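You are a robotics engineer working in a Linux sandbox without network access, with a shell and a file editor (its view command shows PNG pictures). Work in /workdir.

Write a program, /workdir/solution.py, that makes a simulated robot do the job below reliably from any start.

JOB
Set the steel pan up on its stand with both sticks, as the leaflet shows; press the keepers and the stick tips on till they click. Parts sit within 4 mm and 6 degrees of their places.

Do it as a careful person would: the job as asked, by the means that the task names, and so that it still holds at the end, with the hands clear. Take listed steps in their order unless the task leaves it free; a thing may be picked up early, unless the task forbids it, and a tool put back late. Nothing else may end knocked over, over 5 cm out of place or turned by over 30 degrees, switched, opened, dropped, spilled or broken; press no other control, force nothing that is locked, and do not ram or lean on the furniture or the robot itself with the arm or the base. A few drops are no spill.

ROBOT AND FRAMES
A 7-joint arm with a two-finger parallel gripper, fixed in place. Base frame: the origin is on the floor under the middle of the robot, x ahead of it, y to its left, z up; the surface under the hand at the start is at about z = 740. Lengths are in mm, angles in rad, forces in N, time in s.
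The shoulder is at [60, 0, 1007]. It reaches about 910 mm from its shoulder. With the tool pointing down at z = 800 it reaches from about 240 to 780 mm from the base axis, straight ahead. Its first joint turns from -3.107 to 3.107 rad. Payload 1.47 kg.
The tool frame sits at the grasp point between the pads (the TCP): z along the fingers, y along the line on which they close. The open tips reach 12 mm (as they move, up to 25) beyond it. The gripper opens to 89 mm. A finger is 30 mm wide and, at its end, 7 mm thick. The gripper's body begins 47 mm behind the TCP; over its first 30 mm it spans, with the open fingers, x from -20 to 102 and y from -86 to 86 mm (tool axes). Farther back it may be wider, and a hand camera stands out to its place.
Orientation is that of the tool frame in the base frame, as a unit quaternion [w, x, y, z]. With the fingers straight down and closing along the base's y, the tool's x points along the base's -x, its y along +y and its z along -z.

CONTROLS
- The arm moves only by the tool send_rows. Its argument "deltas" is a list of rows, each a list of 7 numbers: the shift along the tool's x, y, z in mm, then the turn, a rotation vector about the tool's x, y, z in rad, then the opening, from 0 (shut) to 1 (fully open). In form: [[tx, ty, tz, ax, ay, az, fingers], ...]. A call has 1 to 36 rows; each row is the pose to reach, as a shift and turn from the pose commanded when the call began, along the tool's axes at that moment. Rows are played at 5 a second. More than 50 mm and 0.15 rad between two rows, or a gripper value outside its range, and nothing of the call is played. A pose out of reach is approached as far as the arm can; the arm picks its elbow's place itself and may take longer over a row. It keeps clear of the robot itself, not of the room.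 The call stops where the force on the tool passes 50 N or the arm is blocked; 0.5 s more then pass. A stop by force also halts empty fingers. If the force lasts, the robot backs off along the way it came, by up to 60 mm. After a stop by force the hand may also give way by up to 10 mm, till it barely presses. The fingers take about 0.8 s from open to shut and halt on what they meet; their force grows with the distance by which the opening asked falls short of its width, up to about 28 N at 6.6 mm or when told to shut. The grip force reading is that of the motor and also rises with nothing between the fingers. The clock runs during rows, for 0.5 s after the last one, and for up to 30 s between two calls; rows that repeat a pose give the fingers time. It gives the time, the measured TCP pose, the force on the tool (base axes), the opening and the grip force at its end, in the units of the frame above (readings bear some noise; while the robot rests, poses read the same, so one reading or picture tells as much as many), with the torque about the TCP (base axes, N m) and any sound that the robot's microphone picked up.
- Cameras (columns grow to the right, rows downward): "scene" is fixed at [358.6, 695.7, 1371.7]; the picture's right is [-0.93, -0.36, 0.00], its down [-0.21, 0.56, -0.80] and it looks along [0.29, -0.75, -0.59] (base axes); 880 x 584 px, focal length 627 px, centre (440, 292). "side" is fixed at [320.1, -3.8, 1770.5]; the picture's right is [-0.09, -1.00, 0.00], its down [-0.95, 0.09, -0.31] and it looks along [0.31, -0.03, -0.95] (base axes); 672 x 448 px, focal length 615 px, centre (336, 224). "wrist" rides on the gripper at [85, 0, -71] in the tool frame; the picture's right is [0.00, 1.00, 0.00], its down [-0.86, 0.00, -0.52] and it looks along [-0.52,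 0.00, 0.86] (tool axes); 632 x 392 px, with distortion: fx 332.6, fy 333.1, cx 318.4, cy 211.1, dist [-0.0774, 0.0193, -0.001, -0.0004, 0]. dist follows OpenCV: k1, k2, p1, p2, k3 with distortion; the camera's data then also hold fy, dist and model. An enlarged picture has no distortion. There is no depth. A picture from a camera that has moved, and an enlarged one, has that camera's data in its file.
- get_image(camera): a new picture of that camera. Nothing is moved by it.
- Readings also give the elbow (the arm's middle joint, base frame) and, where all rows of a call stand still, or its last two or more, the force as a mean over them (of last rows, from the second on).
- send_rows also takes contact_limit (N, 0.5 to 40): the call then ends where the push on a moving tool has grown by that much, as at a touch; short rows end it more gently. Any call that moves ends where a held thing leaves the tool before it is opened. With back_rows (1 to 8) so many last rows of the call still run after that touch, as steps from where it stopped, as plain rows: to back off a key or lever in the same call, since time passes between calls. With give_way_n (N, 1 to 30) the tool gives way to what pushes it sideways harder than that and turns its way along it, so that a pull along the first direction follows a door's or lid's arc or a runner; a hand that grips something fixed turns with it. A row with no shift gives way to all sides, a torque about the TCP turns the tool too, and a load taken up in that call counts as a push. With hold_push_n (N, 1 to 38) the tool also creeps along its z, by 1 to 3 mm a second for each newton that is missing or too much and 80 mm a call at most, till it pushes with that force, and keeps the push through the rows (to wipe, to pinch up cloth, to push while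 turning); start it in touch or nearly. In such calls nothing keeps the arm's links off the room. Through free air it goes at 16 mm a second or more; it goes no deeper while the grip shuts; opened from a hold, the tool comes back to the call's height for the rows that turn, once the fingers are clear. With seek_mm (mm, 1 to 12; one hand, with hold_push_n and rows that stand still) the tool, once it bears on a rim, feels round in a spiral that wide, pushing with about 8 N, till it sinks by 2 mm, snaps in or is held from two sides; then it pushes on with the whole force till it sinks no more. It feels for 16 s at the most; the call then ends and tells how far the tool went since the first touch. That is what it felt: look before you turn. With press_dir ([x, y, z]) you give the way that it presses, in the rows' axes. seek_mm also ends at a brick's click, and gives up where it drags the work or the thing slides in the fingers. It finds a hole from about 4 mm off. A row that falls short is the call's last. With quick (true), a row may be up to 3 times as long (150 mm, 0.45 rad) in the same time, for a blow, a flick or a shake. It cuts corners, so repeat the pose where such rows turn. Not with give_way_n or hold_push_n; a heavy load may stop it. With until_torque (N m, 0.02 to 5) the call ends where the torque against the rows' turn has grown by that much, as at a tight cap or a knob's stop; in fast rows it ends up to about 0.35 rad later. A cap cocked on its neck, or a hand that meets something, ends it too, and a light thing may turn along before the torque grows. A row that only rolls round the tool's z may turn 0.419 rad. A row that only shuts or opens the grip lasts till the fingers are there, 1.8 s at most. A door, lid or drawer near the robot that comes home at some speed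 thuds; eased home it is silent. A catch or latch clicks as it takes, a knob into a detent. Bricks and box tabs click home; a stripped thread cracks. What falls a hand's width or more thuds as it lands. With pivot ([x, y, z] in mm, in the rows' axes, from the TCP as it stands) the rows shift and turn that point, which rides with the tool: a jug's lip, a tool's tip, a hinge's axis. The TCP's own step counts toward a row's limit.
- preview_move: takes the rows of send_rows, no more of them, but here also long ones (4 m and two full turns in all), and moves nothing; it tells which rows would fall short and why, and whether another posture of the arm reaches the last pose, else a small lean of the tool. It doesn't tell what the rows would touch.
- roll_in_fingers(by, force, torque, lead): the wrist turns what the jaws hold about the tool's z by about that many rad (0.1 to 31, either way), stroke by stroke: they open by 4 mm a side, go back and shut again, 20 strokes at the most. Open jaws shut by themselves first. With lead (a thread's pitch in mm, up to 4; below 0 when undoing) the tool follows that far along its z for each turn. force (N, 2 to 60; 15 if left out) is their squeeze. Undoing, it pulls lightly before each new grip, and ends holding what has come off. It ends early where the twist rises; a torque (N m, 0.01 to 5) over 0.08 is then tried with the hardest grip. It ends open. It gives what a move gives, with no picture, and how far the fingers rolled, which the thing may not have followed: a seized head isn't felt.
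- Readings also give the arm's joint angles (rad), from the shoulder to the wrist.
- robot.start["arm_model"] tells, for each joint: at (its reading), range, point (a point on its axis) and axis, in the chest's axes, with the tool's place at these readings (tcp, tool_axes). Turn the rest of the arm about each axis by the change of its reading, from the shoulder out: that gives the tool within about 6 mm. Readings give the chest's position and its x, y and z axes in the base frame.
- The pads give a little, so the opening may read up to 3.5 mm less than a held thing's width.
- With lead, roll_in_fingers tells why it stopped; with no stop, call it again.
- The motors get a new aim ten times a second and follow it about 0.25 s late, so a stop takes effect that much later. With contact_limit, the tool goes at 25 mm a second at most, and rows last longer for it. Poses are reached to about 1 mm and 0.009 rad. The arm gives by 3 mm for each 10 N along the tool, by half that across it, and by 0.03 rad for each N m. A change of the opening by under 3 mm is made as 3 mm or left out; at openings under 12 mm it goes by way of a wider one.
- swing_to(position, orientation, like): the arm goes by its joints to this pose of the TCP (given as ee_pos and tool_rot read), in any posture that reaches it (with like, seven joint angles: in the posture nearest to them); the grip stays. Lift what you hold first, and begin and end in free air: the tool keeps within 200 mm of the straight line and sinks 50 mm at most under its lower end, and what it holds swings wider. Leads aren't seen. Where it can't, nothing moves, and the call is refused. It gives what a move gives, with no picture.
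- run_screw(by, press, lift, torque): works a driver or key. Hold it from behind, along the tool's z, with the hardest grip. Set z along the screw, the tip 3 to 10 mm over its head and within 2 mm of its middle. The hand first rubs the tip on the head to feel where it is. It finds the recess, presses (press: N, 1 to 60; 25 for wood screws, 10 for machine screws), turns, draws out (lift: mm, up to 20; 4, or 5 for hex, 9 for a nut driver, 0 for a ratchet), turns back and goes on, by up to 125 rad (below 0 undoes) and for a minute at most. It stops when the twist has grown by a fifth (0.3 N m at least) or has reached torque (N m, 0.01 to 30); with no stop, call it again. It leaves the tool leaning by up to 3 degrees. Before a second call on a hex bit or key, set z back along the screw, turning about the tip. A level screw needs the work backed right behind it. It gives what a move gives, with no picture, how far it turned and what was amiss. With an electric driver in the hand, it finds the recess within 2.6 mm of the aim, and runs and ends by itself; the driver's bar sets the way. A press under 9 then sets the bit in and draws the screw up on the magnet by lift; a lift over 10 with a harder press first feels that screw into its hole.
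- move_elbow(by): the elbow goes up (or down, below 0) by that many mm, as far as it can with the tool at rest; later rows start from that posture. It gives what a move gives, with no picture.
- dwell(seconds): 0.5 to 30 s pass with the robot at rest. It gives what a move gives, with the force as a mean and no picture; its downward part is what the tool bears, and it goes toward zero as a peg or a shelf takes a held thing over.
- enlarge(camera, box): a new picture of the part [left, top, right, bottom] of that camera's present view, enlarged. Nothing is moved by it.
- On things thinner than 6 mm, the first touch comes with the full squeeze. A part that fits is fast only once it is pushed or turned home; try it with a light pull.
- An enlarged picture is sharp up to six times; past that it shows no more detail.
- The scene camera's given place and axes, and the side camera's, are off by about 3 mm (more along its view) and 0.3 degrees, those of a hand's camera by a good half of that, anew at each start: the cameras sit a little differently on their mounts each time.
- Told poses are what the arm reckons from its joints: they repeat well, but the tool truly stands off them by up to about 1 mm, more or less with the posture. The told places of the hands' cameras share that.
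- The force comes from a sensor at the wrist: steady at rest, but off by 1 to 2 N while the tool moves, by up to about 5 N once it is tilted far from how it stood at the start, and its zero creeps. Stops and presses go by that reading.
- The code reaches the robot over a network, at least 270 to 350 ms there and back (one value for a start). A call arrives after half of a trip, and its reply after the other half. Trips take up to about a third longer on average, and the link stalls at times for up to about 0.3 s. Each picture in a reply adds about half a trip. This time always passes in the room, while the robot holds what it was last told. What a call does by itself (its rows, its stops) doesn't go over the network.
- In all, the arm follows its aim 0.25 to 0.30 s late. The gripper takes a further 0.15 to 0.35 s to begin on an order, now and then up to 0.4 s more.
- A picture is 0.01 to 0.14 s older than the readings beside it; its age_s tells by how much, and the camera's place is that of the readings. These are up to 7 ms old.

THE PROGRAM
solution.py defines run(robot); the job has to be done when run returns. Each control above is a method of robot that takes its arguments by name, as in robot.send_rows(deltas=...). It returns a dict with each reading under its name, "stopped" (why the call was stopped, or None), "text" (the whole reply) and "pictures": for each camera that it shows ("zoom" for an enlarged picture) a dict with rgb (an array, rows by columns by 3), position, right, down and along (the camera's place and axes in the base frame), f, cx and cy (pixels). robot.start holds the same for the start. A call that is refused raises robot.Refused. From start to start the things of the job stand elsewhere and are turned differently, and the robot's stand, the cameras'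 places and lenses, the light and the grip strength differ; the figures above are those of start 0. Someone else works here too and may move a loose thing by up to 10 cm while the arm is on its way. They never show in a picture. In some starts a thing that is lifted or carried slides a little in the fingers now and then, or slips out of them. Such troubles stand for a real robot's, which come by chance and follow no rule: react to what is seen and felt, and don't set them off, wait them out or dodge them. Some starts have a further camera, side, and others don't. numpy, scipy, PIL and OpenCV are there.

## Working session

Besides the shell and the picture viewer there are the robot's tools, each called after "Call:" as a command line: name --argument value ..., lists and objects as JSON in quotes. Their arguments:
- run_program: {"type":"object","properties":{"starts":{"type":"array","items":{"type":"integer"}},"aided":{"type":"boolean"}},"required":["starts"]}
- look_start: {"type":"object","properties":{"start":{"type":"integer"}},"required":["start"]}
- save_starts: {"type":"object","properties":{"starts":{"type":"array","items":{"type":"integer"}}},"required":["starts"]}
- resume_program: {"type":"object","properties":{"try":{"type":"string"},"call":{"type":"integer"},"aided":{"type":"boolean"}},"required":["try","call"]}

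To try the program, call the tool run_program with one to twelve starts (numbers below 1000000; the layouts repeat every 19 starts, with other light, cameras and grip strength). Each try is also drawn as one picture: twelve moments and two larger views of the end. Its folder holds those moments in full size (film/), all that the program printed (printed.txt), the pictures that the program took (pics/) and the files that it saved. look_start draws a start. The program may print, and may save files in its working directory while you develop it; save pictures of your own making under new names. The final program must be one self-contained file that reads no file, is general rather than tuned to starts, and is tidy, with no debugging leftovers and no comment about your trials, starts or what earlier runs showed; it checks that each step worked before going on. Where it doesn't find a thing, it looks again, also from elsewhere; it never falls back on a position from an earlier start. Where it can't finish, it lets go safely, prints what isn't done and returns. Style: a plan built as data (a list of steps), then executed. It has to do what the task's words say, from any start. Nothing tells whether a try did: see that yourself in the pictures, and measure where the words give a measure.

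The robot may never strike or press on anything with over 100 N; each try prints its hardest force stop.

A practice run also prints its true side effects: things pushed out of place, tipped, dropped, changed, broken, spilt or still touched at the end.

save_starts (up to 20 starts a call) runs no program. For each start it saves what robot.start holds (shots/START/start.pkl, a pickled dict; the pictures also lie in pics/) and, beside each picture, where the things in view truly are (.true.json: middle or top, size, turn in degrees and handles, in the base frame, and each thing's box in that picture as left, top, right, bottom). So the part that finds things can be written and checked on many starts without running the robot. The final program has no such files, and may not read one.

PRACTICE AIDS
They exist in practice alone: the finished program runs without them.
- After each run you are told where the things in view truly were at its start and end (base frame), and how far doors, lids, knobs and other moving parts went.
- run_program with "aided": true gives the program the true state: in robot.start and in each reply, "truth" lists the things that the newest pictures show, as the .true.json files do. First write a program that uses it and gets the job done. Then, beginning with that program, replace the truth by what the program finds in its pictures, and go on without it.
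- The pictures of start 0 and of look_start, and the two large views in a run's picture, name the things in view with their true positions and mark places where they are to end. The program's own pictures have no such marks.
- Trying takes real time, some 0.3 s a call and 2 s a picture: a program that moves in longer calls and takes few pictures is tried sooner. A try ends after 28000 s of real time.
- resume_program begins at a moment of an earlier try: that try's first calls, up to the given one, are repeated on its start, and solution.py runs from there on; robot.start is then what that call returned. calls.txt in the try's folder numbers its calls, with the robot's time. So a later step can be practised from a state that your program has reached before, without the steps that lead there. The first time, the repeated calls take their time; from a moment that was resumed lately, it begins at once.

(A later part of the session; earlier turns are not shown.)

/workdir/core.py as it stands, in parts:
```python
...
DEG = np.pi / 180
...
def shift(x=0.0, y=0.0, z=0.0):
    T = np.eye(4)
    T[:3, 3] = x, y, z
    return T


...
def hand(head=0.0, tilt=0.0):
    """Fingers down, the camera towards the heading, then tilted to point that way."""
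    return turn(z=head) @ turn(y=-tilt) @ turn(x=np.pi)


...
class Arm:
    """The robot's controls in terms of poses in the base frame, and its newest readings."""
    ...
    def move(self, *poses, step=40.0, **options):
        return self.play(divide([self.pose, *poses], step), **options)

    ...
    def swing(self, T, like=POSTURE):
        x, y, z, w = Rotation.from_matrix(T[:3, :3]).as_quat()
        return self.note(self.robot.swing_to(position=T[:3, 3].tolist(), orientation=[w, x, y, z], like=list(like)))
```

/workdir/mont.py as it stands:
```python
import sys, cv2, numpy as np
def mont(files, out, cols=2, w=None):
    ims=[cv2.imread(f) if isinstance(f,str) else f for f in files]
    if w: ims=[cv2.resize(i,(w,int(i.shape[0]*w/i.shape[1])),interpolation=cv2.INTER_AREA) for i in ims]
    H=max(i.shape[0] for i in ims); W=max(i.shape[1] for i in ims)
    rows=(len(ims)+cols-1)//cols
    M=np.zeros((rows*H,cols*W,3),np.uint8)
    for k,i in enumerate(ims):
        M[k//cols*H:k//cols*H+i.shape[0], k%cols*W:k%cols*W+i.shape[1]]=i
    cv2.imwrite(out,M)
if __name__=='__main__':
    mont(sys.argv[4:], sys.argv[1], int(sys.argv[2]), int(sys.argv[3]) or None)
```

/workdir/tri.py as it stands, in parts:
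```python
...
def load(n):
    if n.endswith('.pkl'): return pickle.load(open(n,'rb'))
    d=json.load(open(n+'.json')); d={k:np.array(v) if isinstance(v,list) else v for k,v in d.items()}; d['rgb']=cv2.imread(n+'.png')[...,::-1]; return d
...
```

Call:
run_program --starts '[0]' --aided true

```text
start 0: the program ran to its end; ended at 158 s after 71 calls; force stops 0; side effects: none; picture: runs/008_start0/film.png
truly, at the start (base frame, mm): steel pan plinth middle [608.0, -43.0, 766.0], turned -83.0 degrees; yellow fork post middle [710.0, 351.0, 835.0], turned -85.0 degrees; pan stick middle [721.0, 226.0, 819.0], turned -85.0 degrees; yellow fork post middle [715.0, 291.0, 835.0], turned -85.0 degrees; pan stick middle [726.0, 171.0, 819.0], turned -85.0 degrees; green brace middle [760.0, -108.0, 746.0], turned -108.0 degrees; steel pan middle [685.0, -354.0, 791.0], turned 0.0 degrees; black keeper middle [510.0, 307.0, 748.0], turned -71.0 degrees; orange stick tip middle [645.0, 238.0, 750.0], turned -106.0 degrees; black keeper middle [641.0, 357.0, 748.0], turned -77.0 degrees; orange stick tip middle [591.0, 231.0, 750.0], turned -78.0 degrees
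truly, at the end (base frame, mm): steel pan plinth middle [608.0, -43.0, 766.0], turned -83.0 degrees; yellow fork post middle [710.0, 351.0, 835.0], turned -85.0 degrees; pan stick middle [721.0, 226.0, 819.0], turned -85.0 degrees; yellow fork post middle [715.0, 291.0, 835.0], turned -85.0 degrees; pan stick middle [726.0, 171.0, 819.0], turned -85.0 degrees; green brace middle [760.0, -108.0, 746.0], turned -108.0 degrees; steel pan middle [685.0, -354.0, 791.0], turned 1.0 degrees; black keeper middle [510.0, 307.0, 748.0], turned -71.0 degrees; orange stick tip middle [645.0, 238.0, 750.0], turned -106.0 degrees; black keeper middle [641.0, 357.0, 748.0], turned -77.0 degrees; orange stick tip middle [591.0, 231.0, 750.0], turned -78.0 degrees; leaflet middle [948.0, -72.0, 873.0], turned -94.0 degrees
6750984504368
   118.5 [592.9, -333.2, 849.1] F [0.3, -0.1, 0.4] T [0.05, 0.02, -0.01] w 19.8 0.2 [-0.482, 0.553, 0.005, 1.689, -0.447, 0.782, 1.391] stopped in row 13: the force on the tool changed by as much as was asked; the commanded pose now lies on the row's line, as far along as the tool got
   120.2 [593.0, -333.3, 849.3] F [1.2, -0.2, 0.3] T [0.01, 0.0, -0.02] w 2.9 25.1 [-0.483, 0.552, 0.007, 1.693, -0.449, 0.777, 1.382] None
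   121.5 [593.0, -333.3, 849.3] F [1.5, -0.1, 0.4] T [-0.04, 0.0, -0.03] w 2.9 25.5 [-0.483, 0.552, 0.007, 1.693, -0.449, 0.777, 1.382] None
fit [-0.27 -0.25 -0.29] [ 0.07 -0.05  0.18] 0.9382346457065582 100.22599985078213
   123.6 [592.6, -331.9, 856.0] F [-0.3, -0.1, -4.1] T [0.14, 0.26, 0.02] w 3.2 25.8 [-0.482, 0.545, 0.01, 1.681, -0.44, 0.808, 1.375] None
   125.5 [592.8, -332.6, 856.4] F [0.3, -0.1, -4.2] T [0.16, 0.28, 0.01] w 3.2 25.7 [-0.48, 0.545, 0.009, 1.679, -0.44, 0.808, 1.377] None
{'name': 'steel pan', 'centre': [682.0, -355.0, 795.0], 'size': [254.0, 182.0, 102.0], 'yaw': 0.0, 'tilt': 2, 'foot_top_z': [738.0, 851.0], 'handles': [[775.0, -355.0, 832.0], [592.0, -355.0, 839.0]]}
fit [ -3.01   1.67 -11.86] [1.44 0.21 1.02] 0.6164253695381828 83.43871198267597
   128.1 [593.4, -331.7, 860.4] F [0.0, -1.3, -1.1] T [0.05, -0.26, -0.16] w 3.2 25.6 [-0.52, 0.527, 0.052, 1.7, -0.469, 0.787, 1.105] None
   129.7 [592.3, -332.2, 855.8] F [0.1, 0.1, -4.6] T [0.14, 0.14, 0.06] w 3.2 25.3 [-0.469, 0.546, -0.003, 1.676, -0.431, 0.813, 1.36] None
   150.6 [592.1, -332.3, 856.2] F [-0.1, 0.1, -3.5] T [0.1, 0.18, 0.02] w 3.2 25.9 [-0.471, 0.545, -0.002, 1.677, -0.429, 0.813, 1.356] None
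{'name': 'steel pan', 'centre': [682.0, -353.0, 794.0], 'size': [254.0, 182.0, 102.0], 'yaw': 1.0, 'tilt': 2, 'foot_top_z': [738.0, 851.0], 'handles': [[775.0, -352.0, 832.0], [592.0, -355.0, 839.0]]}
fit [  1.21  -0.09 -13.41] [-0.96 -1.22 -1.13] 0.6766006692134925 90.51738057734218
   154.4 [593.5, -333.1, 849.5] F [-0.2, -0.6, 0.1] T [-0.04, -0.04, -0.03] w 2.9 25.1 [-0.463, 0.552, -0.014, 1.693, -0.442, 0.775, 1.381] stopped in row 9: the force on the tool changed by as much as was asked; the commanded pose now lies on the row's line, as far along as the tool got
   156.1 [593.5, -331.9, 849.3] F [-0.1, -0.2, 0.1] T [0.05, -0.05, 0.0] w 19.8 0.0 [-0.463, 0.55, -0.014, 1.696, -0.442, 0.775, 1.382] None
   157.4 [592.6, -332.8, 888.5] F [-0.2, 0.0, 0.0] T [0.02, -0.04, 0.0] w 19.8 0.0 [-0.468, 0.496, -0.005, 1.662, -0.403, 0.86, 1.337] None
```

```bash
cd /workdir && cut -c1-200 runs/008_start0/printed.txt
```

```text
   0.0 [421.5, -328.1, 1050.5] F [0.0, 0.0, 0.0] T [0.0, 0.0, 0.0] w 89.0 0.1 [-0.681, 0.03, -0.058, 1.768, 0.002, 1.344, 2.403] None
   4.1 [480.3, -100.0, 1080.5] F [0.1, 0.0, 0.3] T [0.02, 0.02, -0.01] w 89.0 0.0 [-0.443, -0.428, 0.14, 2.238, 0.192, 1.0, -0.382] None
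   6.9 [480.1, -99.8, 1080.4] F [-0.2, -0.2, 0.2] T [0.04, -0.01, 0.01] w 19.5 0.0 [-0.443, -0.429, 0.14, 2.239, 0.192, 1.0, -0.382] None
calib [-0.56 -0.96  1.5 ] [ 0.29  0.51 -0.58] 0.9231723028581178 174.2985832281676
{'name': 'steel pan', 'centre': [685.0, -354.0, 791.0], 'size': [254.0, 182.0, 102.0], 'yaw': 0.0, 'tilt': 0, 'foot_top_z': [740.0, 842.0], 'handles': [[776.0, -355.0, 832.0], [593.0, -354.0, 832.0]]}
   11.7 [593.5, -332.8, 926.0] F [-0.2, 0.0, 0.4] T [0.04, -0.04, 0.01] w 19.5 0.0 [-0.572, 0.515, 0.082, 1.485, -0.222, 1.075, 1.164] None
   13.0 [593.8, -333.2, 878.1] F [0.2, 0.2, 0.8] T [0.0, 0.02, 0.0] w 19.5 0.1 [-0.602, 0.557, 0.113, 1.566, -0.264, 0.946, 1.213] None
{'name': 'steel pan', 'centre': [685.0, -354.0, 791.0], 'size': [254.0, 182.0, 102.0], 'yaw': 0.0, 'tilt': 0, 'foot_top_z': [740.0, 842.0], 'handles': [[776.0, -355.0, 832.0], [593.0, -354.0, 832.0]]}
fit [-0.21 -0.16 -0.99] [-0.01 -0.01 -0.28] 0.9399666458127744 98.1666762972821
   15.2 [593.6, -332.3, 875.3] F [-0.2, 0.1, 0.1] T [0.01, -0.03, 0.01] w 19.5 0.2 [-0.6, 0.557, 0.113, 1.573, -0.265, 0.939, 1.216] None
fit [0.13 0.07 0.  ] [-0.01 -0.01 -0.05] 0.9462992879116695 97.00793344769087
   18.8 [593.9, -331.6, 851.5] F [-0.4, 0.1, 0.8] T [0.03, -0.06, 0.02] w 19.5 0.0 [-0.597, 0.593, 0.105, 1.585, -0.265, 0.899, 1.22] stopped in row 10: the force on the tool changed by as much as was
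   20.6 [593.7, -331.9, 851.6] F [-0.5, -0.1, 0.7] T [0.06, -0.07, 0.01] w 2.9 25.7 [-0.597, 0.592, 0.105, 1.585, -0.264, 0.899, 1.22] None
   21.9 [593.7, -331.9, 851.6] F [-0.6, -0.1, 0.7] T [0.02, -0.08, 0.0] w 2.9 25.5 [-0.597, 0.592, 0.105, 1.585, -0.264, 0.899, 1.22] None
fit [-0.19 -0.09  0.14] [ 0.03 -0.04  0.16] 0.9602992267944592 97.68754433966356
   23.8 [593.2, -332.3, 854.2] F [-0.7, 0.5, -2.5] T [0.08, 0.02, 0.06] w 2.9 25.4 [-0.59, 0.59, 0.099, 1.58, -0.272, 0.911, 1.225] None
   25.7 [593.4, -332.4, 854.6] F [-0.6, 0.4, -2.5] T [0.09, 0.02, 0.06] w 3.2 25.4 [-0.59, 0.592, 0.099, 1.578, -0.272, 0.913, 1.225] None
{'name': 'steel pan', 'centre': [684.0, -355.0, 793.0], 'size': [254.0, 182.0, 102.0], 'yaw': 0.0, 'tilt': 1, 'foot_top_z': [739.0, 846.0], 'handles': [[776.0, -355.0, 832.0], [593.0, -354.0, 835.0]]}
fit [-0.    1.18 -4.19] [ 1.99 -2.53 -0.33] 0.5169246438555893 79.2684173528071
   28.3 [593.6, -332.0, 856.9] F [0.0, -1.3, -1.4] T [0.05, -0.11, -0.19] w 3.8 26.0 [-0.63, 0.581, 0.147, 1.592, -0.298, 0.901, 0.955] None
   29.8 [592.9, -333.4, 855.2] F [-0.1, 0.0, -2.4] T [0.21, 0.04, 0.1] w 3.2 25.0 [-0.585, 0.593, 0.089, 1.571, -0.258, 0.922, 1.203] None
   50.7 [593.1, -333.2, 855.5] F [-0.2, 0.1, -2.3] T [0.18, 0.05, 0.08] w 3.2 25.7 [-0.585, 0.592, 0.091, 1.571, -0.258, 0.92, 1.201] None
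{'name': 'steel pan', 'centre': [683.0, -353.0, 793.0], 'size': [254.0, 182.0, 102.0], 'yaw': 1.0, 'tilt': 1, 'foot_top_z': [739.0, 847.0], 'handles': [[776.0, -352.0, 832.0], [593.0, -355.0, 836.0]]}
fit [ 0.19  1.04 -1.64] [ 0.08 -0.53  0.22] 0.5491209897863162 77.10671021627411
   54.2 [594.1, -333.0, 851.0] F [-0.2, 0.0, 0.4] T [0.03, -0.01, 0.03] w 3.2 24.8 [-0.578, 0.592, 0.082, 1.588, -0.262, 0.89, 1.216] stopped in row 8: the force on the tool changed by as much as was 
   55.9 [594.1, -333.1, 851.0] F [0.1, -0.4, 0.2] T [0.08, 0.01, 0.0] w 19.8 0.1 [-0.578, 0.592, 0.082, 1.588, -0.262, 0.892, 1.216] None
   57.0 [593.0, -331.7, 885.1] F [-0.3, -0.1, -0.7] T [0.03, -0.08, 0.01] w 19.8 0.0 [-0.578, 0.548, 0.086, 1.553, -0.236, 0.972, 1.197] None
   58.5 [593.0, -332.8, 925.0] F [-0.5, 0.1, -0.1] T [-0.02, -0.09, -0.01] w 19.8 0.0 [-0.656, 0.583, 0.136, 1.363, -0.08, 1.197, 1.066] None
   59.9 [593.7, -333.0, 872.4] F [0.0, 0.2, -0.3] T [-0.03, 0.01, 0.0] w 19.8 0.0 [-0.649, 0.634, 0.124, 1.431, -0.084, 1.084, 1.065] None
{'name': 'steel pan', 'centre': [685.0, -355.0, 791.0], 'size': [254.0, 182.0, 102.0], 'yaw': 0.0, 'tilt': 0, 'foot_top_z': [740.0, 842.0], 'handles': [[777.0, -354.0, 832.0], [594.0, -355.0, 832.0]]}
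fit [ 0.09  0.95 -0.74] [-0.02 -0.03  0.61] 0.94570128006833 90.24086875241034
   62.1 [593.3, -334.6, 874.2] F [-0.3, -0.2, -0.1] T [0.02, -0.05, -0.01] w 19.8 0.1 [-0.653, 0.634, 0.126, 1.428, -0.084, 1.087, 1.054] None
fit [ 0.07 -0.14  0.03] [-0.01 -0.    0.03] 0.9170926347896025 91.45505612487577
   67.0 [593.6, -334.8, 823.8] F [0.0, 0.2, 0.1] T [-0.03, 0.0, -0.01] w 19.8 0.0 [-0.646, 0.695, 0.113, 1.477, -0.087, 0.977, 1.047] None
   68.9 [593.7, -334.5, 823.8] F [0.3, 0.4, -0.1] T [-0.01, -0.03, -0.05] w 3.2 25.3 [-0.651, 0.691, 0.117, 1.484, -0.082, 0.969, 1.044] None
   70.2 [593.7, -334.7, 823.8] F [0.5, 0.4, 0.0] T [0.01, -0.02, -0.04] w 2.9 25.6 [-0.651, 0.691, 0.117, 1.482, -0.082, 0.969, 1.044] None
fit [-0.31  0.03 -0.28] [0.17 0.25 0.24] 0.9784997370665459 115.14553712101132
   74.0 [593.0, -333.8, 854.0] F [0.0, -0.4, -4.6] T [0.15, 0.42, -0.01] w 3.2 25.4 [-0.641, 0.651, 0.11, 1.457, -0.084, 1.037, 1.049] None
   75.9 [593.0, -333.9, 853.9] F [0.0, -0.4, -4.6] T [0.15, 0.42, -0.01] w 3.2 25.4 [-0.641, 0.651, 0.11, 1.457, -0.084, 1.037, 1.049] None
{'name': 'steel pan', 'centre': [684.0, -354.0, 820.0], 'size': [254.0, 182.0, 102.0], 'yaw': 1.0, 'tilt': 1, 'foot_top_z': [766.0, 874.0], 'handles': [[776.0, -352.0, 859.0], [593.0, -354.0, 862.0]]}
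fit [-2.14  0.66 -1.43] [-0.42  1.1   0.51] 0.986505671294874 114.03694454079303
   78.5 [593.5, -334.5, 853.1] F [-0.2, 0.2, -4.8] T [-0.07, 0.4, -0.01] w 3.2 25.8 [-0.705, 0.66, 0.195, 1.457, -0.14, 1.037, 0.784] None
   80.1 [592.9, -335.0, 855.0] F [-0.6, -0.3, -4.5] T [0.08, 0.34, -0.04] w 3.2 25.4 [-0.665, 0.651, 0.138, 1.457, -0.094, 1.038, 1.044] None
   101.0 [593.0, -334.5, 854.0] F [-0.1, 0.1, -4.4] T [0.07, 0.42, -0.02] w 3.2 25.5 [-0.661, 0.653, 0.136, 1.457, -0.096, 1.037, 1.047] None
{'name': 'steel pan', 'centre': [684.0, -353.0, 820.0], 'size': [254.0, 182.0, 102.0], 'yaw': 1.0, 'tilt': 1, 'foot_top_z': [767.0, 873.0], 'handles': [[776.0, -351.0, 860.0], [593.0, -355.0, 862.0]]}
fit [0.48 0.52 0.09] [ 0.29 -0.23  0.45] 0.9782955373306367 113.94623969285236
   106.2 [593.8, -334.6, 824.8] F [-0.5, 0.1, -3.1] T [0.13, 0.2, 0.01] w 2.9 25.3 [-0.656, 0.689, 0.126, 1.485, -0.094, 0.967, 1.056] None
   108.1 [593.7, -334.4, 824.6] F [-0.2, 0.1, 0.0] T [-0.02, -0.04, -0.01] w 19.8 0.1 [-0.651, 0.693, 0.122, 1.478, -0.099, 0.976, 1.059] None
   109.4 [593.2, -334.5, 883.5] F [-0.4, -0.5, 0.2] T [0.07, -0.06, -0.02] w 19.8 0.0 [-0.653, 0.62, 0.124, 1.422, -0.077, 1.101, 1.044] None
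   110.9 [593.6, -332.8, 927.8] F [-0.1, 0.0, -0.7] T [-0.01, -0.03, 0.0] w 19.8 0.0 [-0.463, 0.456, -0.002, 1.611, -0.386, 0.949, 1.304] None
   112.3 [594.1, -331.7, 877.8] F [-0.6, -0.3, 0.5] T [0.09, -0.09, 0.02] w 19.8 0.0 [-0.492, 0.513, 0.026, 1.667, -0.431, 0.843, 1.354] None
{'name': 'steel pan', 'centre': [685.0, -354.0, 791.0], 'size': [254.0, 182.0, 102.0], 'yaw': 0.0, 'tilt': 0, 'foot_top_z': [740.0, 842.0], 'handles': [[776.0, -354.0, 832.0], [593.0, -355.0, 832.0]]}
fit [ 0.04 -0.3  -0.81] [ 0.02 -0.02  0.68] 0.9459344814229881 101.48902439070211
   114.5 [592.8, -332.1, 878.3] F [0.0, 0.1, 0.1] T [0.02, -0.03, 0.0] w 19.8 0.2 [-0.492, 0.51, 0.024, 1.669, -0.429, 0.845, 1.361] None
fit [-0.24 -0.06  0.18] [ 0.03 -0.04 -0.04] 0.9572875307607969 101.86750984504368
   118.5 [592.9, -333.2, 849.1] F [0.3, -0.1, 0.4] T [0.05, 0.02, -0.01] w 19.8 0.2 [-0.482, 0.553, 0.005, 1.689, -0.447, 0.782, 1.391] stopped in row 13: the force on the tool changed by as much as w
   120.2 [593.0, -333.3, 849.3] F [1.2, -0.2, 0.3] T [0.01, 0.0, -0.02] w 2.9 25.1 [-0.483, 0.552, 0.007, 1.693, -0.449, 0.777, 1.382] None
   121.5 [593.0, -333.3, 849.3] F [1.5, -0.1, 0.4] T [-0.04, 0.0, -0.03] w 2.9 25.5 [-0.483, 0.552, 0.007, 1.693, -0.449, 0.777, 1.382] None
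fit [-0.27 -0.25 -0.29] [ 0.07 -0.05  0.18] 0.9382346457065582 100.22599985078213
   123.6 [592.6, -331.9, 856.0] F [-0.3, -0.1, -4.1] T [0.14, 0.26, 0.02] w 3.2 25.8 [-0.482, 0.545, 0.01, 1.681, -0.44, 0.808, 1.375] None
   125.5 [592.8, -332.6, 856.4] F [0.3, -0.1, -4.2] T [0.16, 0.28, 0.01] w 3.2 25.7 [-0.48, 0.545, 0.009, 1.679, -0.44, 0.808, 1.377] None
{'name': 'steel pan', 'centre': [682.0, -355.0, 795.0], 'size': [254.0, 182.0, 102.0], 'yaw': 0.0, 'tilt': 2, 'foot_top_z': [738.0, 851.0], 'handles': [[775.0, -355.0, 832.0], [592.0, -355.0, 839.0]]}
fit [ -3.01   1.67 -11.86] [1.44 0.21 1.02] 0.6164253695381828 83.43871198267597
   128.1 [593.4, -331.7, 860.4] F [0.0, -1.3, -1.1] T [0.05, -0.26, -0.16] w 3.2 25.6 [-0.52, 0.527, 0.052, 1.7, -0.469, 0.787, 1.105] None
   129.7 [592.3, -332.2, 855.8] F [0.1, 0.1, -4.6] T [0.14, 0.14, 0.06] w 3.2 25.3 [-0.469, 0.546, -0.003, 1.676, -0.431, 0.813, 1.36] None
   150.6 [592.1, -332.3, 856.2] F [-0.1, 0.1, -3.5] T [0.1, 0.18, 0.02] w 3.2 25.9 [-0.471, 0.545, -0.002, 1.677, -0.429, 0.813, 1.356] None
{'name': 'steel pan', 'centre': [682.0, -353.0, 794.0], 'size': [254.0, 182.0, 102.0], 'yaw': 1.0, 'tilt': 2, 'foot_top_z': [738.0, 851.0], 'handles': [[775.0, -352.0, 832.0], [592.0, -355.0, 839.0]]}
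fit [  1.21  -0.09 -13.41] [-0.96 -1.22 -1.13] 0.6766006692134925 90.51738057734218
   154.4 [593.5, -333.1, 849.5] F [-0.2, -0.6, 0.1] T [-0.04, -0.04, -0.03] w 2.9 25.1 [-0.463, 0.552, -0.014, 1.693, -0.442, 0.775, 1.381] stopped in row 9: the force on the tool changed by as much a
   156.1 [593.5, -331.9, 849.3] F [-0.1, -0.2, 0.1] T [0.05, -0.05, 0.0] w 19.8 0.0 [-0.463, 0.55, -0.014, 1.696, -0.442, 0.775, 1.382] None
   157.4 [592.6, -332.8, 888.5] F [-0.2, 0.0, 0.0] T [0.02, -0.04, 0.0] w 19.8 0.0 [-0.468, 0.496, -0.005, 1.662, -0.403, 0.86, 1.337] None
```

```bash
cd /workdir && cat > /tmp/t_sur.py <<'E'

def run(robot):
    import pickle
    a=Arm(robot); out=[]
    ys=[-280,0,280] if a.pose[1,3]<0 else [280,0,-280]
    a.swing(shift(600,ys[0],1080)@hand(0,28*DEG))
    for y,w in zip(ys,(89,25,89)):
        a.opening=w
        a.move(shift(600,y,1080)@hand(0,28*DEG))
        r=robot.get_image(camera='wrist')
        out.append(dict(pic=r['pictures']['wrist'],tool=a.pose,width=a.width,truth=r['truth'],joints=a.joints))
    pickle.dump(out,open('survey.pkl','wb'))
E
cat core.py /tmp/t_sur.py > solution.py; python3 -c "import solution"
```

```text
(no output)
```

Call:
run_program --starts '[20,21,22,23,24,25,26,27,28,29,30,31]' --aided true

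```text
start 20: the program ran to its end; ended at 12 s after 7 calls; force stops 0; side effects: none; picture: runs/009_start20/film.png
truly, at the start (base frame, mm): steel pan plinth middle [577.0, -22.0, 766.0], turned -81.0 degrees; yellow fork post middle [710.0, 399.0, 835.0], turned -100.0 degrees; pan stick middle [689.0, 276.0, 819.0], turned -100.0 degrees; yellow fork post middle [700.0, 340.0, 835.0], turned -100.0 degrees; pan stick middle [679.0, 222.0, 819.0], turned -100.0 degrees; green brace middle [708.0, -10.0, 746.0], turned -92.0 degrees; steel pan middle [612.0, -389.0, 791.0], turned 11.0 degrees; black keeper middle [511.0, 409.0, 748.0], turned -86.0 degrees; orange stick tip middle [533.0, 281.0, 750.0], turned -91.0 degrees; black keeper middle [483.0, 229.0, 748.0], turned -53.0 degrees; orange stick tip middle [556.0, 228.0, 750.0], turned -119.0 degrees; post holder middle [695.0, 310.0, 758.0], turned -100.0 degrees
truly, at the end (base frame, mm): steel pan plinth middle [577.0, -22.0, 766.0], turned -81.0 degrees; yellow fork post middle [710.0, 399.0, 835.0], turned -100.0 degrees; pan stick middle [689.0, 276.0, 819.0], turned -100.0 degrees; yellow fork post middle [700.0, 340.0, 835.0], turned -100.0 degrees; pan stick middle [679.0, 222.0, 819.0], turned -100.0 degrees; green brace middle [708.0, -10.0, 746.0], turned -92.0 degrees; steel pan middle [612.0, -389.0, 791.0], turned 11.0 degrees; black keeper middle [511.0, 409.0, 748.0], turned -86.0 degrees; orange stick tip middle [533.0, 281.0, 750.0], turned -91.0 degrees; black keeper middle [483.0, 229.0, 748.0], turned -53.0 degrees; orange stick tip middle [556.0, 228.0, 750.0], turned -119.0 degrees; leaflet middle [937.0, -134.0, 873.0], turned -85.0 degrees

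start 21: the program ran to its end; ended at 12 s after 7 calls; force stops 0; side effects: none; picture: runs/009_start21/film.png
truly, at the start (base frame, mm): steel pan plinth middle [569.0, -32.0, 766.0], turned -83.0 degrees; yellow fork post middle [733.0, 338.0, 835.0], turned -93.0 degrees; pan stick middle [727.0, 213.0, 819.0], turned -93.0 degrees; yellow fork post middle [730.0, 278.0, 835.0], turned -93.0 degrees; pan stick middle [724.0, 159.0, 819.0], turned -93.0 degrees; green brace middle [717.0, -22.0, 746.0], turned -85.0 degrees; steel pan middle [625.0, -338.0, 791.0], turned 13.0 degrees; black keeper middle [542.0, 314.0, 748.0], turned -57.0 degrees; orange stick tip middle [640.0, 251.0, 750.0], turned -69.0 degrees; black keeper middle [655.0, 350.0, 748.0], turned -75.0 degrees; orange stick tip middle [531.0, 189.0, 750.0], turned -76.0 degrees
truly, at the end (base frame, mm): steel pan plinth middle [569.0, -32.0, 766.0], turned -83.0 degrees; yellow fork post middle [733.0, 338.0, 835.0], turned -93.0 degrees; pan stick middle [727.0, 213.0, 819.0], turned -93.0 degrees; yellow fork post middle [730.0, 278.0, 835.0], turned -93.0 degrees; pan stick middle [724.0, 159.0, 819.0], turned -93.0 degrees; green brace middle [717.0, -22.0, 746.0], turned -85.0 degrees; steel pan middle [625.0, -338.0, 791.0], turned 13.0 degrees; black keeper middle [542.0, 314.0, 748.0], turned -57.0 degrees; orange stick tip middle [640.0, 251.0, 750.0], turned -69.0 degrees; black keeper middle [655.0, 350.0, 748.0], turned -75.0 degrees; orange stick tip middle [531.0, 189.0, 750.0], turned -76.0 degrees; post holder middle [729.0, 248.0, 758.0], turned -93.0 degrees

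start 22: the program ran to its end; ended at 13 s after 7 calls; force stops 0; side effects: none; picture: runs/009_start22/film.png
truly, at the start (base frame, mm): steel pan plinth middle [585.0, -26.0, 766.0], turned -98.0 degrees; yellow fork post middle [736.0, 380.0, 835.0], turned -97.0 degrees; pan stick middle [722.0, 256.0, 819.0], turned -97.0 degrees; yellow fork post middle [729.0, 320.0, 835.0], turned -97.0 degrees; pan stick middle [715.0, 201.0, 819.0], turned -97.0 degrees; green brace middle [745.0, -66.0, 746.0], turned -77.0 degrees; steel pan middle [653.0, -356.0, 791.0], turned -29.0 degrees; black keeper middle [632.0, 374.0, 748.0], turned -103.0 degrees; orange stick tip middle [590.0, 255.0, 750.0], turned -94.0 degrees; black keeper middle [538.0, 301.0, 748.0], turned -101.0 degrees; orange stick tip middle [519.0, 214.0, 750.0], turned -70.0 degrees
truly, at the end (base frame, mm): steel pan plinth middle [585.0, -26.0, 766.0], turned -98.0 degrees; yellow fork post middle [736.0, 380.0, 835.0], turned -97.0 degrees; pan stick middle [722.0, 256.0, 819.0], turned -97.0 degrees; yellow fork post middle [729.0, 320.0, 835.0], turned -97.0 degrees; pan stick middle [715.0, 201.0, 819.0], turned -97.0 degrees; green brace middle [745.0, -66.0, 746.0], turned -77.0 degrees; steel pan middle [653.0, -356.0, 791.0], turned -29.0 degrees; black keeper middle [632.0, 374.0, 748.0], turned -103.0 degrees; orange stick tip middle [590.0, 255.0, 750.0], turned -94.0 degrees; black keeper middle [538.0, 301.0, 748.0], turned -101.0 degrees; orange stick tip middle [519.0, 214.0, 750.0], turned -70.0 degrees; post holder middle [726.0, 291.0, 758.0], turned -97.0 degrees

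start 23: the program ran to its end; ended at 12 s after 7 calls; force stops 0; side effects: none; picture: runs/009_start23/film.png
truly, at the start (base frame, mm): steel pan plinth middle [581.0, -33.0, 766.0], turned -100.0 degrees; yellow fork post middle [775.0, 337.0, 835.0], turned -103.0 degrees; pan stick middle [746.0, 216.0, 819.0], turned -103.0 degrees; yellow fork post middle [761.0, 279.0, 835.0], turned -103.0 degrees; pan stick middle [733.0, 162.0, 819.0], turned -103.0 degrees; green brace middle [725.0, -38.0, 746.0], turned -98.0 degrees; steel pan middle [558.0, -340.0, 791.0], turned -9.0 degrees; black keeper middle [642.0, 363.0, 748.0], turned -93.0 degrees; orange stick tip middle [543.0, 192.0, 750.0], turned -75.0 degrees; black keeper middle [549.0, 258.0, 748.0], turned -103.0 degrees; orange stick tip middle [633.0, 178.0, 750.0], turned -91.0 degrees; post holder middle [754.0, 250.0, 758.0], turned -103.0 degrees
truly, at the end (base frame, mm): steel pan plinth middle [581.0, -33.0, 766.0], turned -100.0 degrees; yellow fork post middle [775.0, 337.0, 835.0], turned -103.0 degrees; pan stick middle [746.0, 216.0, 819.0], turned -103.0 degrees; yellow fork post middle [761.0, 279.0, 835.0], turned -103.0 degrees; pan stick middle [733.0, 162.0, 819.0], turned -103.0 degrees; green brace middle [725.0, -38.0, 746.0], turned -98.0 degrees; steel pan middle [558.0, -340.0, 791.0], turned -9.0 degrees; black keeper middle [642.0, 363.0, 748.0], turned -93.0 degrees; orange stick tip middle [543.0, 192.0, 750.0], turned -75.0 degrees; black keeper middle [549.0, 258.0, 748.0], turned -103.0 degrees; orange stick tip middle [633.0, 178.0, 750.0], turned -91.0 degrees; leaflet middle [930.0, -156.0, 873.0], turned -86.0 degrees

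start 24: the program ran to its end; ended at 12 s after 7 calls; force stops 0; side effects: none; picture: runs/009_start24/film.png
truly, at the start (base frame, mm): steel pan plinth middle [608.0, -30.0, 766.0], turned -84.0 degrees; yellow fork post middle [711.0, 364.0, 835.0], turned -88.0 degrees; pan stick middle [716.0, 239.0, 819.0], turned -88.0 degrees; yellow fork post middle [714.0, 304.0, 835.0], turned -88.0 degrees; pan stick middle [719.0, 184.0, 819.0], turned -88.0 degrees; green brace middle [731.0, -17.0, 746.0], turned -89.0 degrees; steel pan middle [640.0, -335.0, 791.0], turned 4.0 degrees; black keeper middle [535.0, 395.0, 748.0], turned -107.0 degrees; orange stick tip middle [523.0, 176.0, 750.0], turned -116.0 degrees; black keeper middle [499.0, 329.0, 748.0], turned -75.0 degrees; orange stick tip middle [499.0, 109.0, 750.0], turned -108.0 degrees
truly, at the end (base frame, mm): steel pan plinth middle [608.0, -30.0, 766.0], turned -84.0 degrees; yellow fork post middle [711.0, 364.0, 835.0], turned -88.0 degrees; pan stick middle [716.0, 239.0, 819.0], turned -88.0 degrees; yellow fork post middle [714.0, 304.0, 835.0], turned -88.0 degrees; pan stick middle [719.0, 184.0, 819.0], turned -88.0 degrees; green brace middle [731.0, -17.0, 746.0], turned -89.0 degrees; steel pan middle [640.0, -335.0, 791.0], turned 4.0 degrees; black keeper middle [535.0, 395.0, 748.0], turned -107.0 degrees; orange stick tip middle [523.0, 176.0, 750.0], turned -116.0 degrees; black keeper middle [499.0, 329.0, 748.0], turned -75.0 degrees; orange stick tip middle [499.0, 109.0, 750.0], turned -108.0 degrees; post holder middle [715.0, 274.0, 758.0], turned -88.0 degrees

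start 25: the program ran to its end; ended at 12 s after 7 calls; force stops 0; side effects: none; picture: runs/009_start25/film.png
truly, at the start (base frame, mm): steel pan plinth middle [605.0, -30.0, 766.0], turned -77.0 degrees; yellow fork post middle [712.0, 414.0, 835.0], turned -93.0 degrees; pan stick middle [706.0, 290.0, 819.0], turned -93.0 degrees; yellow fork post middle [709.0, 354.0, 835.0], turned -93.0 degrees; pan stick middle [703.0, 235.0, 819.0], turned -93.0 degrees; green brace middle [776.0, -30.0, 746.0], turned -86.0 degrees; steel pan middle [611.0, -366.0, 791.0], turned 25.0 degrees; black keeper middle [563.0, 416.0, 748.0], turned -109.0 degrees; orange stick tip middle [591.0, 282.0, 750.0], turned -112.0 degrees; black keeper middle [609.0, 337.0, 748.0], turned -63.0 degrees; orange stick tip middle [516.0, 182.0, 750.0], turned -126.0 degrees
truly, at the end (base frame, mm): steel pan plinth middle [605.0, -30.0, 766.0], turned -77.0 degrees; yellow fork post middle [712.0, 414.0, 835.0], turned -93.0 degrees; pan stick middle [706.0, 290.0, 819.0], turned -93.0 degrees; yellow fork post middle [709.0, 354.0, 835.0], turned -93.0 degrees; pan stick middle [703.0, 235.0, 819.0], turned -93.0 degrees; green brace middle [776.0, -30.0, 746.0], turned -86.0 degrees; steel pan middle [611.0, -366.0, 791.0], turned 25.0 degrees; black keeper middle [563.0, 416.0, 748.0], turned -109.0 degrees; orange stick tip middle [591.0, 282.0, 750.0], turned -112.0 degrees; black keeper middle [609.0, 337.0, 748.0], turned -63.0 degrees; orange stick tip middle [516.0, 182.0, 750.0], turned -126.0 degrees

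start 26: the program ran to its end; ended at 12 s after 7 calls; force stops 0; side effects: none; picture: runs/009_start26/film.png
truly, at the start (base frame, mm): steel pan plinth middle [621.0, -26.0, 766.0], turned -97.0 degrees; yellow fork post middle [750.0, 392.0, 835.0], turned -111.0 degrees; pan stick middle [705.0, 276.0, 819.0], turned -111.0 degrees; yellow fork post middle [729.0, 336.0, 835.0], turned -111.0 degrees; pan stick middle [686.0, 224.0, 819.0], turned -111.0 degrees; green brace middle [753.0, -35.0, 746.0], turned -91.0 degrees; steel pan middle [593.0, -374.0, 791.0], turned -17.0 degrees; black keeper middle [484.0, 390.0, 748.0], turned -55.0 degrees; orange stick tip middle [576.0, 282.0, 750.0], turned -100.0 degrees; black keeper middle [485.0, 212.0, 748.0], turned -80.0 degrees; orange stick tip middle [506.0, 93.0, 750.0], turned -111.0 degrees; post holder middle [718.0, 308.0, 758.0], turned -111.0 degrees
truly, at the end (base frame, mm): steel pan plinth middle [621.0, -26.0, 766.0], turned -97.0 degrees; yellow fork post middle [750.0, 392.0, 835.0], turned -111.0 degrees; pan stick middle [705.0, 276.0, 819.0], turned -111.0 degrees; yellow fork post middle [729.0, 336.0, 835.0], turned -111.0 degrees; pan stick middle [686.0, 224.0, 819.0], turned -111.0 degrees; green brace middle [753.0, -35.0, 746.0], turned -91.0 degrees; steel pan middle [593.0, -374.0, 791.0], turned -17.0 degrees; black keeper middle [484.0, 390.0, 748.0], turned -55.0 degrees; orange stick tip middle [576.0, 282.0, 750.0], turned -100.0 degrees; black keeper middle [485.0, 212.0, 748.0], turned -80.0 degrees; orange stick tip middle [506.0, 93.0, 750.0], turned -111.0 degrees

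start 27: the program ran to its end; ended at 13 s after 7 calls; force stops 0; side effects: none; picture: runs/009_start27/film.png
truly, at the start (base frame, mm): steel pan plinth middle [590.0, -17.0, 766.0], turned -91.0 degrees; yellow fork post middle [737.0, 394.0, 835.0], turned -102.0 degrees; pan stick middle [711.0, 272.0, 819.0], turned -102.0 degrees; yellow fork post middle [725.0, 336.0, 835.0], turned -102.0 degrees; pan stick middle [699.0, 218.0, 819.0], turned -102.0 degrees; green brace middle [739.0, -21.0, 746.0], turned -103.0 degrees; steel pan middle [603.0, -299.0, 791.0], turned 4.0 degrees; black keeper middle [544.0, 276.0, 748.0], turned -59.0 degrees; orange stick tip middle [686.0, 157.0, 750.0], turned -71.0 degrees; black keeper middle [609.0, 339.0, 748.0], turned -65.0 degrees; orange stick tip middle [514.0, 187.0, 750.0], turned -115.0 degrees
truly, at the end (base frame, mm): steel pan plinth middle [590.0, -17.0, 766.0], turned -91.0 degrees; yellow fork post middle [737.0, 394.0, 835.0], turned -102.0 degrees; pan stick middle [711.0, 272.0, 819.0], turned -102.0 degrees; yellow fork post middle [725.0, 336.0, 835.0], turned -102.0 degrees; pan stick middle [699.0, 218.0, 819.0], turned -102.0 degrees; green brace middle [739.0, -21.0, 746.0], turned -103.0 degrees; steel pan middle [603.0, -299.0, 791.0], turned 4.0 degrees; black keeper middle [544.0, 276.0, 748.0], turned -59.0 degrees; orange stick tip middle [686.0, 157.0, 750.0], turned -71.0 degrees; black keeper middle [609.0, 339.0, 748.0], turned -65.0 degrees; orange stick tip middle [514.0, 187.0, 750.0], turned -115.0 degrees; post holder middle [718.0, 306.0, 758.0], turned -102.0 degrees

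start 28: the program ran to its end; ended at 12 s after 7 calls; force stops 0; side effects: none; picture: runs/009_start28/film.png
truly, at the start (base frame, mm): steel pan plinth middle [581.0, -59.0, 766.0], turned -71.0 degrees; yellow fork post middle [684.0, 369.0, 835.0], turned -84.0 degrees; pan stick middle [698.0, 245.0, 819.0], turned -84.0 degrees; yellow fork post middle [691.0, 310.0, 835.0], turned -84.0 degrees; pan stick middle [705.0, 191.0, 819.0], turned -84.0 degrees; green brace middle [769.0, -20.0, 746.0], turned -98.0 degrees; steel pan middle [578.0, -379.0, 791.0], turned 7.0 degrees; black keeper middle [528.0, 276.0, 748.0], turned -62.0 degrees; orange stick tip middle [586.0, 269.0, 750.0], turned -109.0 degrees; black keeper middle [472.0, 306.0, 748.0], turned -87.0 degrees; orange stick tip middle [521.0, 210.0, 750.0], turned -68.0 degrees
truly, at the end (base frame, mm): steel pan plinth middle [581.0, -59.0, 766.0], turned -71.0 degrees; yellow fork post middle [684.0, 369.0, 835.0], turned -84.0 degrees; pan stick middle [698.0, 245.0, 819.0], turned -84.0 degrees; yellow fork post middle [691.0, 310.0, 835.0], turned -84.0 degrees; pan stick middle [705.0, 191.0, 819.0], turned -84.0 degrees; green brace middle [769.0, -20.0, 746.0], turned -98.0 degrees; steel pan middle [578.0, -379.0, 791.0], turned 7.0 degrees; black keeper middle [528.0, 276.0, 748.0], turned -62.0 degrees; orange stick tip middle [586.0, 269.0, 750.0], turned -109.0 degrees; black keeper middle [472.0, 306.0, 748.0], turned -87.0 degrees; orange stick tip middle [521.0, 210.0, 750.0], turned -68.0 degrees; post holder middle [694.0, 280.0, 758.0], turned -84.0 degrees

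start 29: the program ran to its end; ended at 12 s after 7 calls; force stops 0; side effects: none; picture: runs/009_start29/film.png
truly, at the start (base frame, mm): steel pan plinth middle [635.0, -33.0, 766.0], turned -88.0 degrees; yellow fork post middle [695.0, 377.0, 835.0], turned -81.0 degrees; pan stick middle [715.0, 253.0, 819.0], turned -81.0 degrees; yellow fork post middle [705.0, 317.0, 835.0], turned -81.0 degrees; pan stick middle [724.0, 199.0, 819.0], turned -81.0 degrees; green brace middle [777.0, -3.0, 746.0], turned -93.0 degrees; steel pan middle [631.0, -338.0, 791.0], turned 6.0 degrees; black keeper middle [486.0, 286.0, 748.0], turned -77.0 degrees; orange stick tip middle [538.0, 239.0, 750.0], turned -87.0 degrees; black keeper middle [617.0, 317.0, 748.0], turned -109.0 degrees; orange stick tip middle [487.0, 74.0, 750.0], turned -63.0 degrees
truly, at the end (base frame, mm): steel pan plinth middle [635.0, -33.0, 766.0], turned -88.0 degrees; yellow fork post middle [695.0, 377.0, 835.0], turned -81.0 degrees; pan stick middle [715.0, 253.0, 819.0], turned -81.0 degrees; yellow fork post middle [705.0, 317.0, 835.0], turned -81.0 degrees; pan stick middle [724.0, 199.0, 819.0], turned -81.0 degrees; green brace middle [777.0, -3.0, 746.0], turned -93.0 degrees; steel pan middle [631.0, -338.0, 791.0], turned 6.0 degrees; black keeper middle [486.0, 286.0, 748.0], turned -77.0 degrees; orange stick tip middle [538.0, 239.0, 750.0], turned -87.0 degrees; black keeper middle [617.0, 317.0, 748.0], turned -109.0 degrees; orange stick tip middle [487.0, 74.0, 750.0], turned -63.0 degrees; post holder middle [709.0, 288.0, 758.0], turned -81.0 degrees

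start 30: the program ran to its end; ended at 12 s after 7 calls; force stops 0; side effects: none; picture: runs/009_start30/film.png
truly, at the start (base frame, mm): steel pan plinth middle [594.0, -37.0, 766.0], turned -85.0 degrees; yellow fork post middle [729.0, 348.0, 835.0], turned -89.0 degrees; pan stick middle [732.0, 223.0, 819.0], turned -89.0 degrees; yellow fork post middle [730.0, 288.0, 835.0], turned -89.0 degrees; pan stick middle [734.0, 168.0, 819.0], turned -89.0 degrees; green brace middle [731.0, -56.0, 746.0], turned -97.0 degrees; steel pan middle [617.0, -357.0, 791.0], turned -11.0 degrees; black keeper middle [543.0, 277.0, 748.0], turned -95.0 degrees; orange stick tip middle [599.0, 287.0, 750.0], turned -56.0 degrees; black keeper middle [649.0, 344.0, 748.0], turned -48.0 degrees; orange stick tip middle [592.0, 225.0, 750.0], turned -60.0 degrees
truly, at the end (base frame, mm): steel pan plinth middle [594.0, -37.0, 766.0], turned -85.0 degrees; yellow fork post middle [729.0, 348.0, 835.0], turned -89.0 degrees; pan stick middle [732.0, 223.0, 819.0], turned -89.0 degrees; yellow fork post middle [730.0, 288.0, 835.0], turned -89.0 degrees; pan stick middle [734.0, 168.0, 819.0], turned -89.0 degrees; green brace middle [731.0, -56.0, 746.0], turned -97.0 degrees; steel pan middle [617.0, -357.0, 791.0], turned -11.0 degrees; black keeper middle [543.0, 277.0, 748.0], turned -95.0 degrees; orange stick tip middle [599.0, 287.0, 750.0], turned -56.0 degrees; black keeper middle [649.0, 344.0, 748.0], turned -48.0 degrees; orange stick tip middle [592.0, 225.0, 750.0], turned -60.0 degrees; post holder middle [731.0, 258.0, 758.0], turned -89.0 degrees

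start 31: the program ran to its end; ended at 12 s after 7 calls; force stops 0; side effects: none; picture: runs/009_start31/film.png
truly, at the start (base frame, mm): steel pan plinth middle [584.0, -65.0, 766.0], turned -89.0 degrees; yellow fork post middle [691.0, 318.0, 835.0], turned -87.0 degrees; pan stick middle [698.0, 193.0, 819.0], turned -87.0 degrees; yellow fork post middle [694.0, 258.0, 835.0], turned -87.0 degrees; pan stick middle [701.0, 138.0, 819.0], turned -87.0 degrees; green brace middle [715.0, -40.0, 746.0], turned -89.0 degrees; steel pan middle [562.0, -388.0, 791.0], turned 17.0 degrees; black keeper middle [482.0, 243.0, 748.0], turned -125.0 degrees; orange stick tip middle [593.0, 261.0, 750.0], turned -83.0 degrees; black keeper middle [540.0, 184.0, 748.0], turned -84.0 degrees; orange stick tip middle [609.0, 205.0, 750.0], turned -58.0 degrees
truly, at the end (base frame, mm): steel pan plinth middle [584.0, -65.0, 766.0], turned -89.0 degrees; yellow fork post middle [691.0, 318.0, 835.0], turned -87.0 degrees; pan stick middle [698.0, 193.0, 819.0], turned -87.0 degrees; yellow fork post middle [694.0, 258.0, 835.0], turned -87.0 degrees; pan stick middle [701.0, 138.0, 819.0], turned -87.0 degrees; green brace middle [715.0, -40.0, 746.0], turned -89.0 degrees; steel pan middle [562.0, -388.0, 791.0], turned 17.0 degrees; black keeper middle [482.0, 243.0, 748.0], turned -125.0 degrees; orange stick tip middle [593.0, 261.0, 750.0], turned -83.0 degrees; black keeper middle [540.0, 184.0, 748.0], turned -84.0 degrees; orange stick tip middle [609.0, 205.0, 750.0], turned -58.0 degrees
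```

```bash
cd /workdir && python3 - <<'E'
from dbg import *
ims=[]
for s in range(20,32):
    S=sorted(pickle.load(open(f'runs/009_start{s}/survey.pkl','rb')),key=lambda d:-d['tool'][1,3])
    if s%2==0: ims+= [d['pic']['rgb'][...,::-1] for d in S]
    if s<23: print([d['joints'] for d in S])
mont(ims,'v/a.png',3,520)
E
```

```text
[array([ 0.56,  0.12, -0.01,  1.73, -0.32,  0.89,  0.7 ]), array([ 0.31, -0.15, -0.29,  2.06, -0.06,  0.74,  0.04]), array([ 0.03,  0.15, -0.63,  1.72,  0.45,  0.93, -0.79])]
[array([-0.01,  0.15,  0.61,  1.71, -0.44,  0.92,  0.78]), array([-0.28, -0.15,  0.27,  2.06,  0.06,  0.74, -0.04]), array([-0.54,  0.12, -0.02,  1.73,  0.33,  0.89, -0.71])]
[array([-0.06,  0.15,  0.66,  1.72, -0.46,  0.92,  0.79]), array([-0.34, -0.15,  0.32,  2.06,  0.08,  0.74, -0.05]), array([-0.59,  0.13,  0.04,  1.72,  0.32,  0.9 , -0.7 ])]
```

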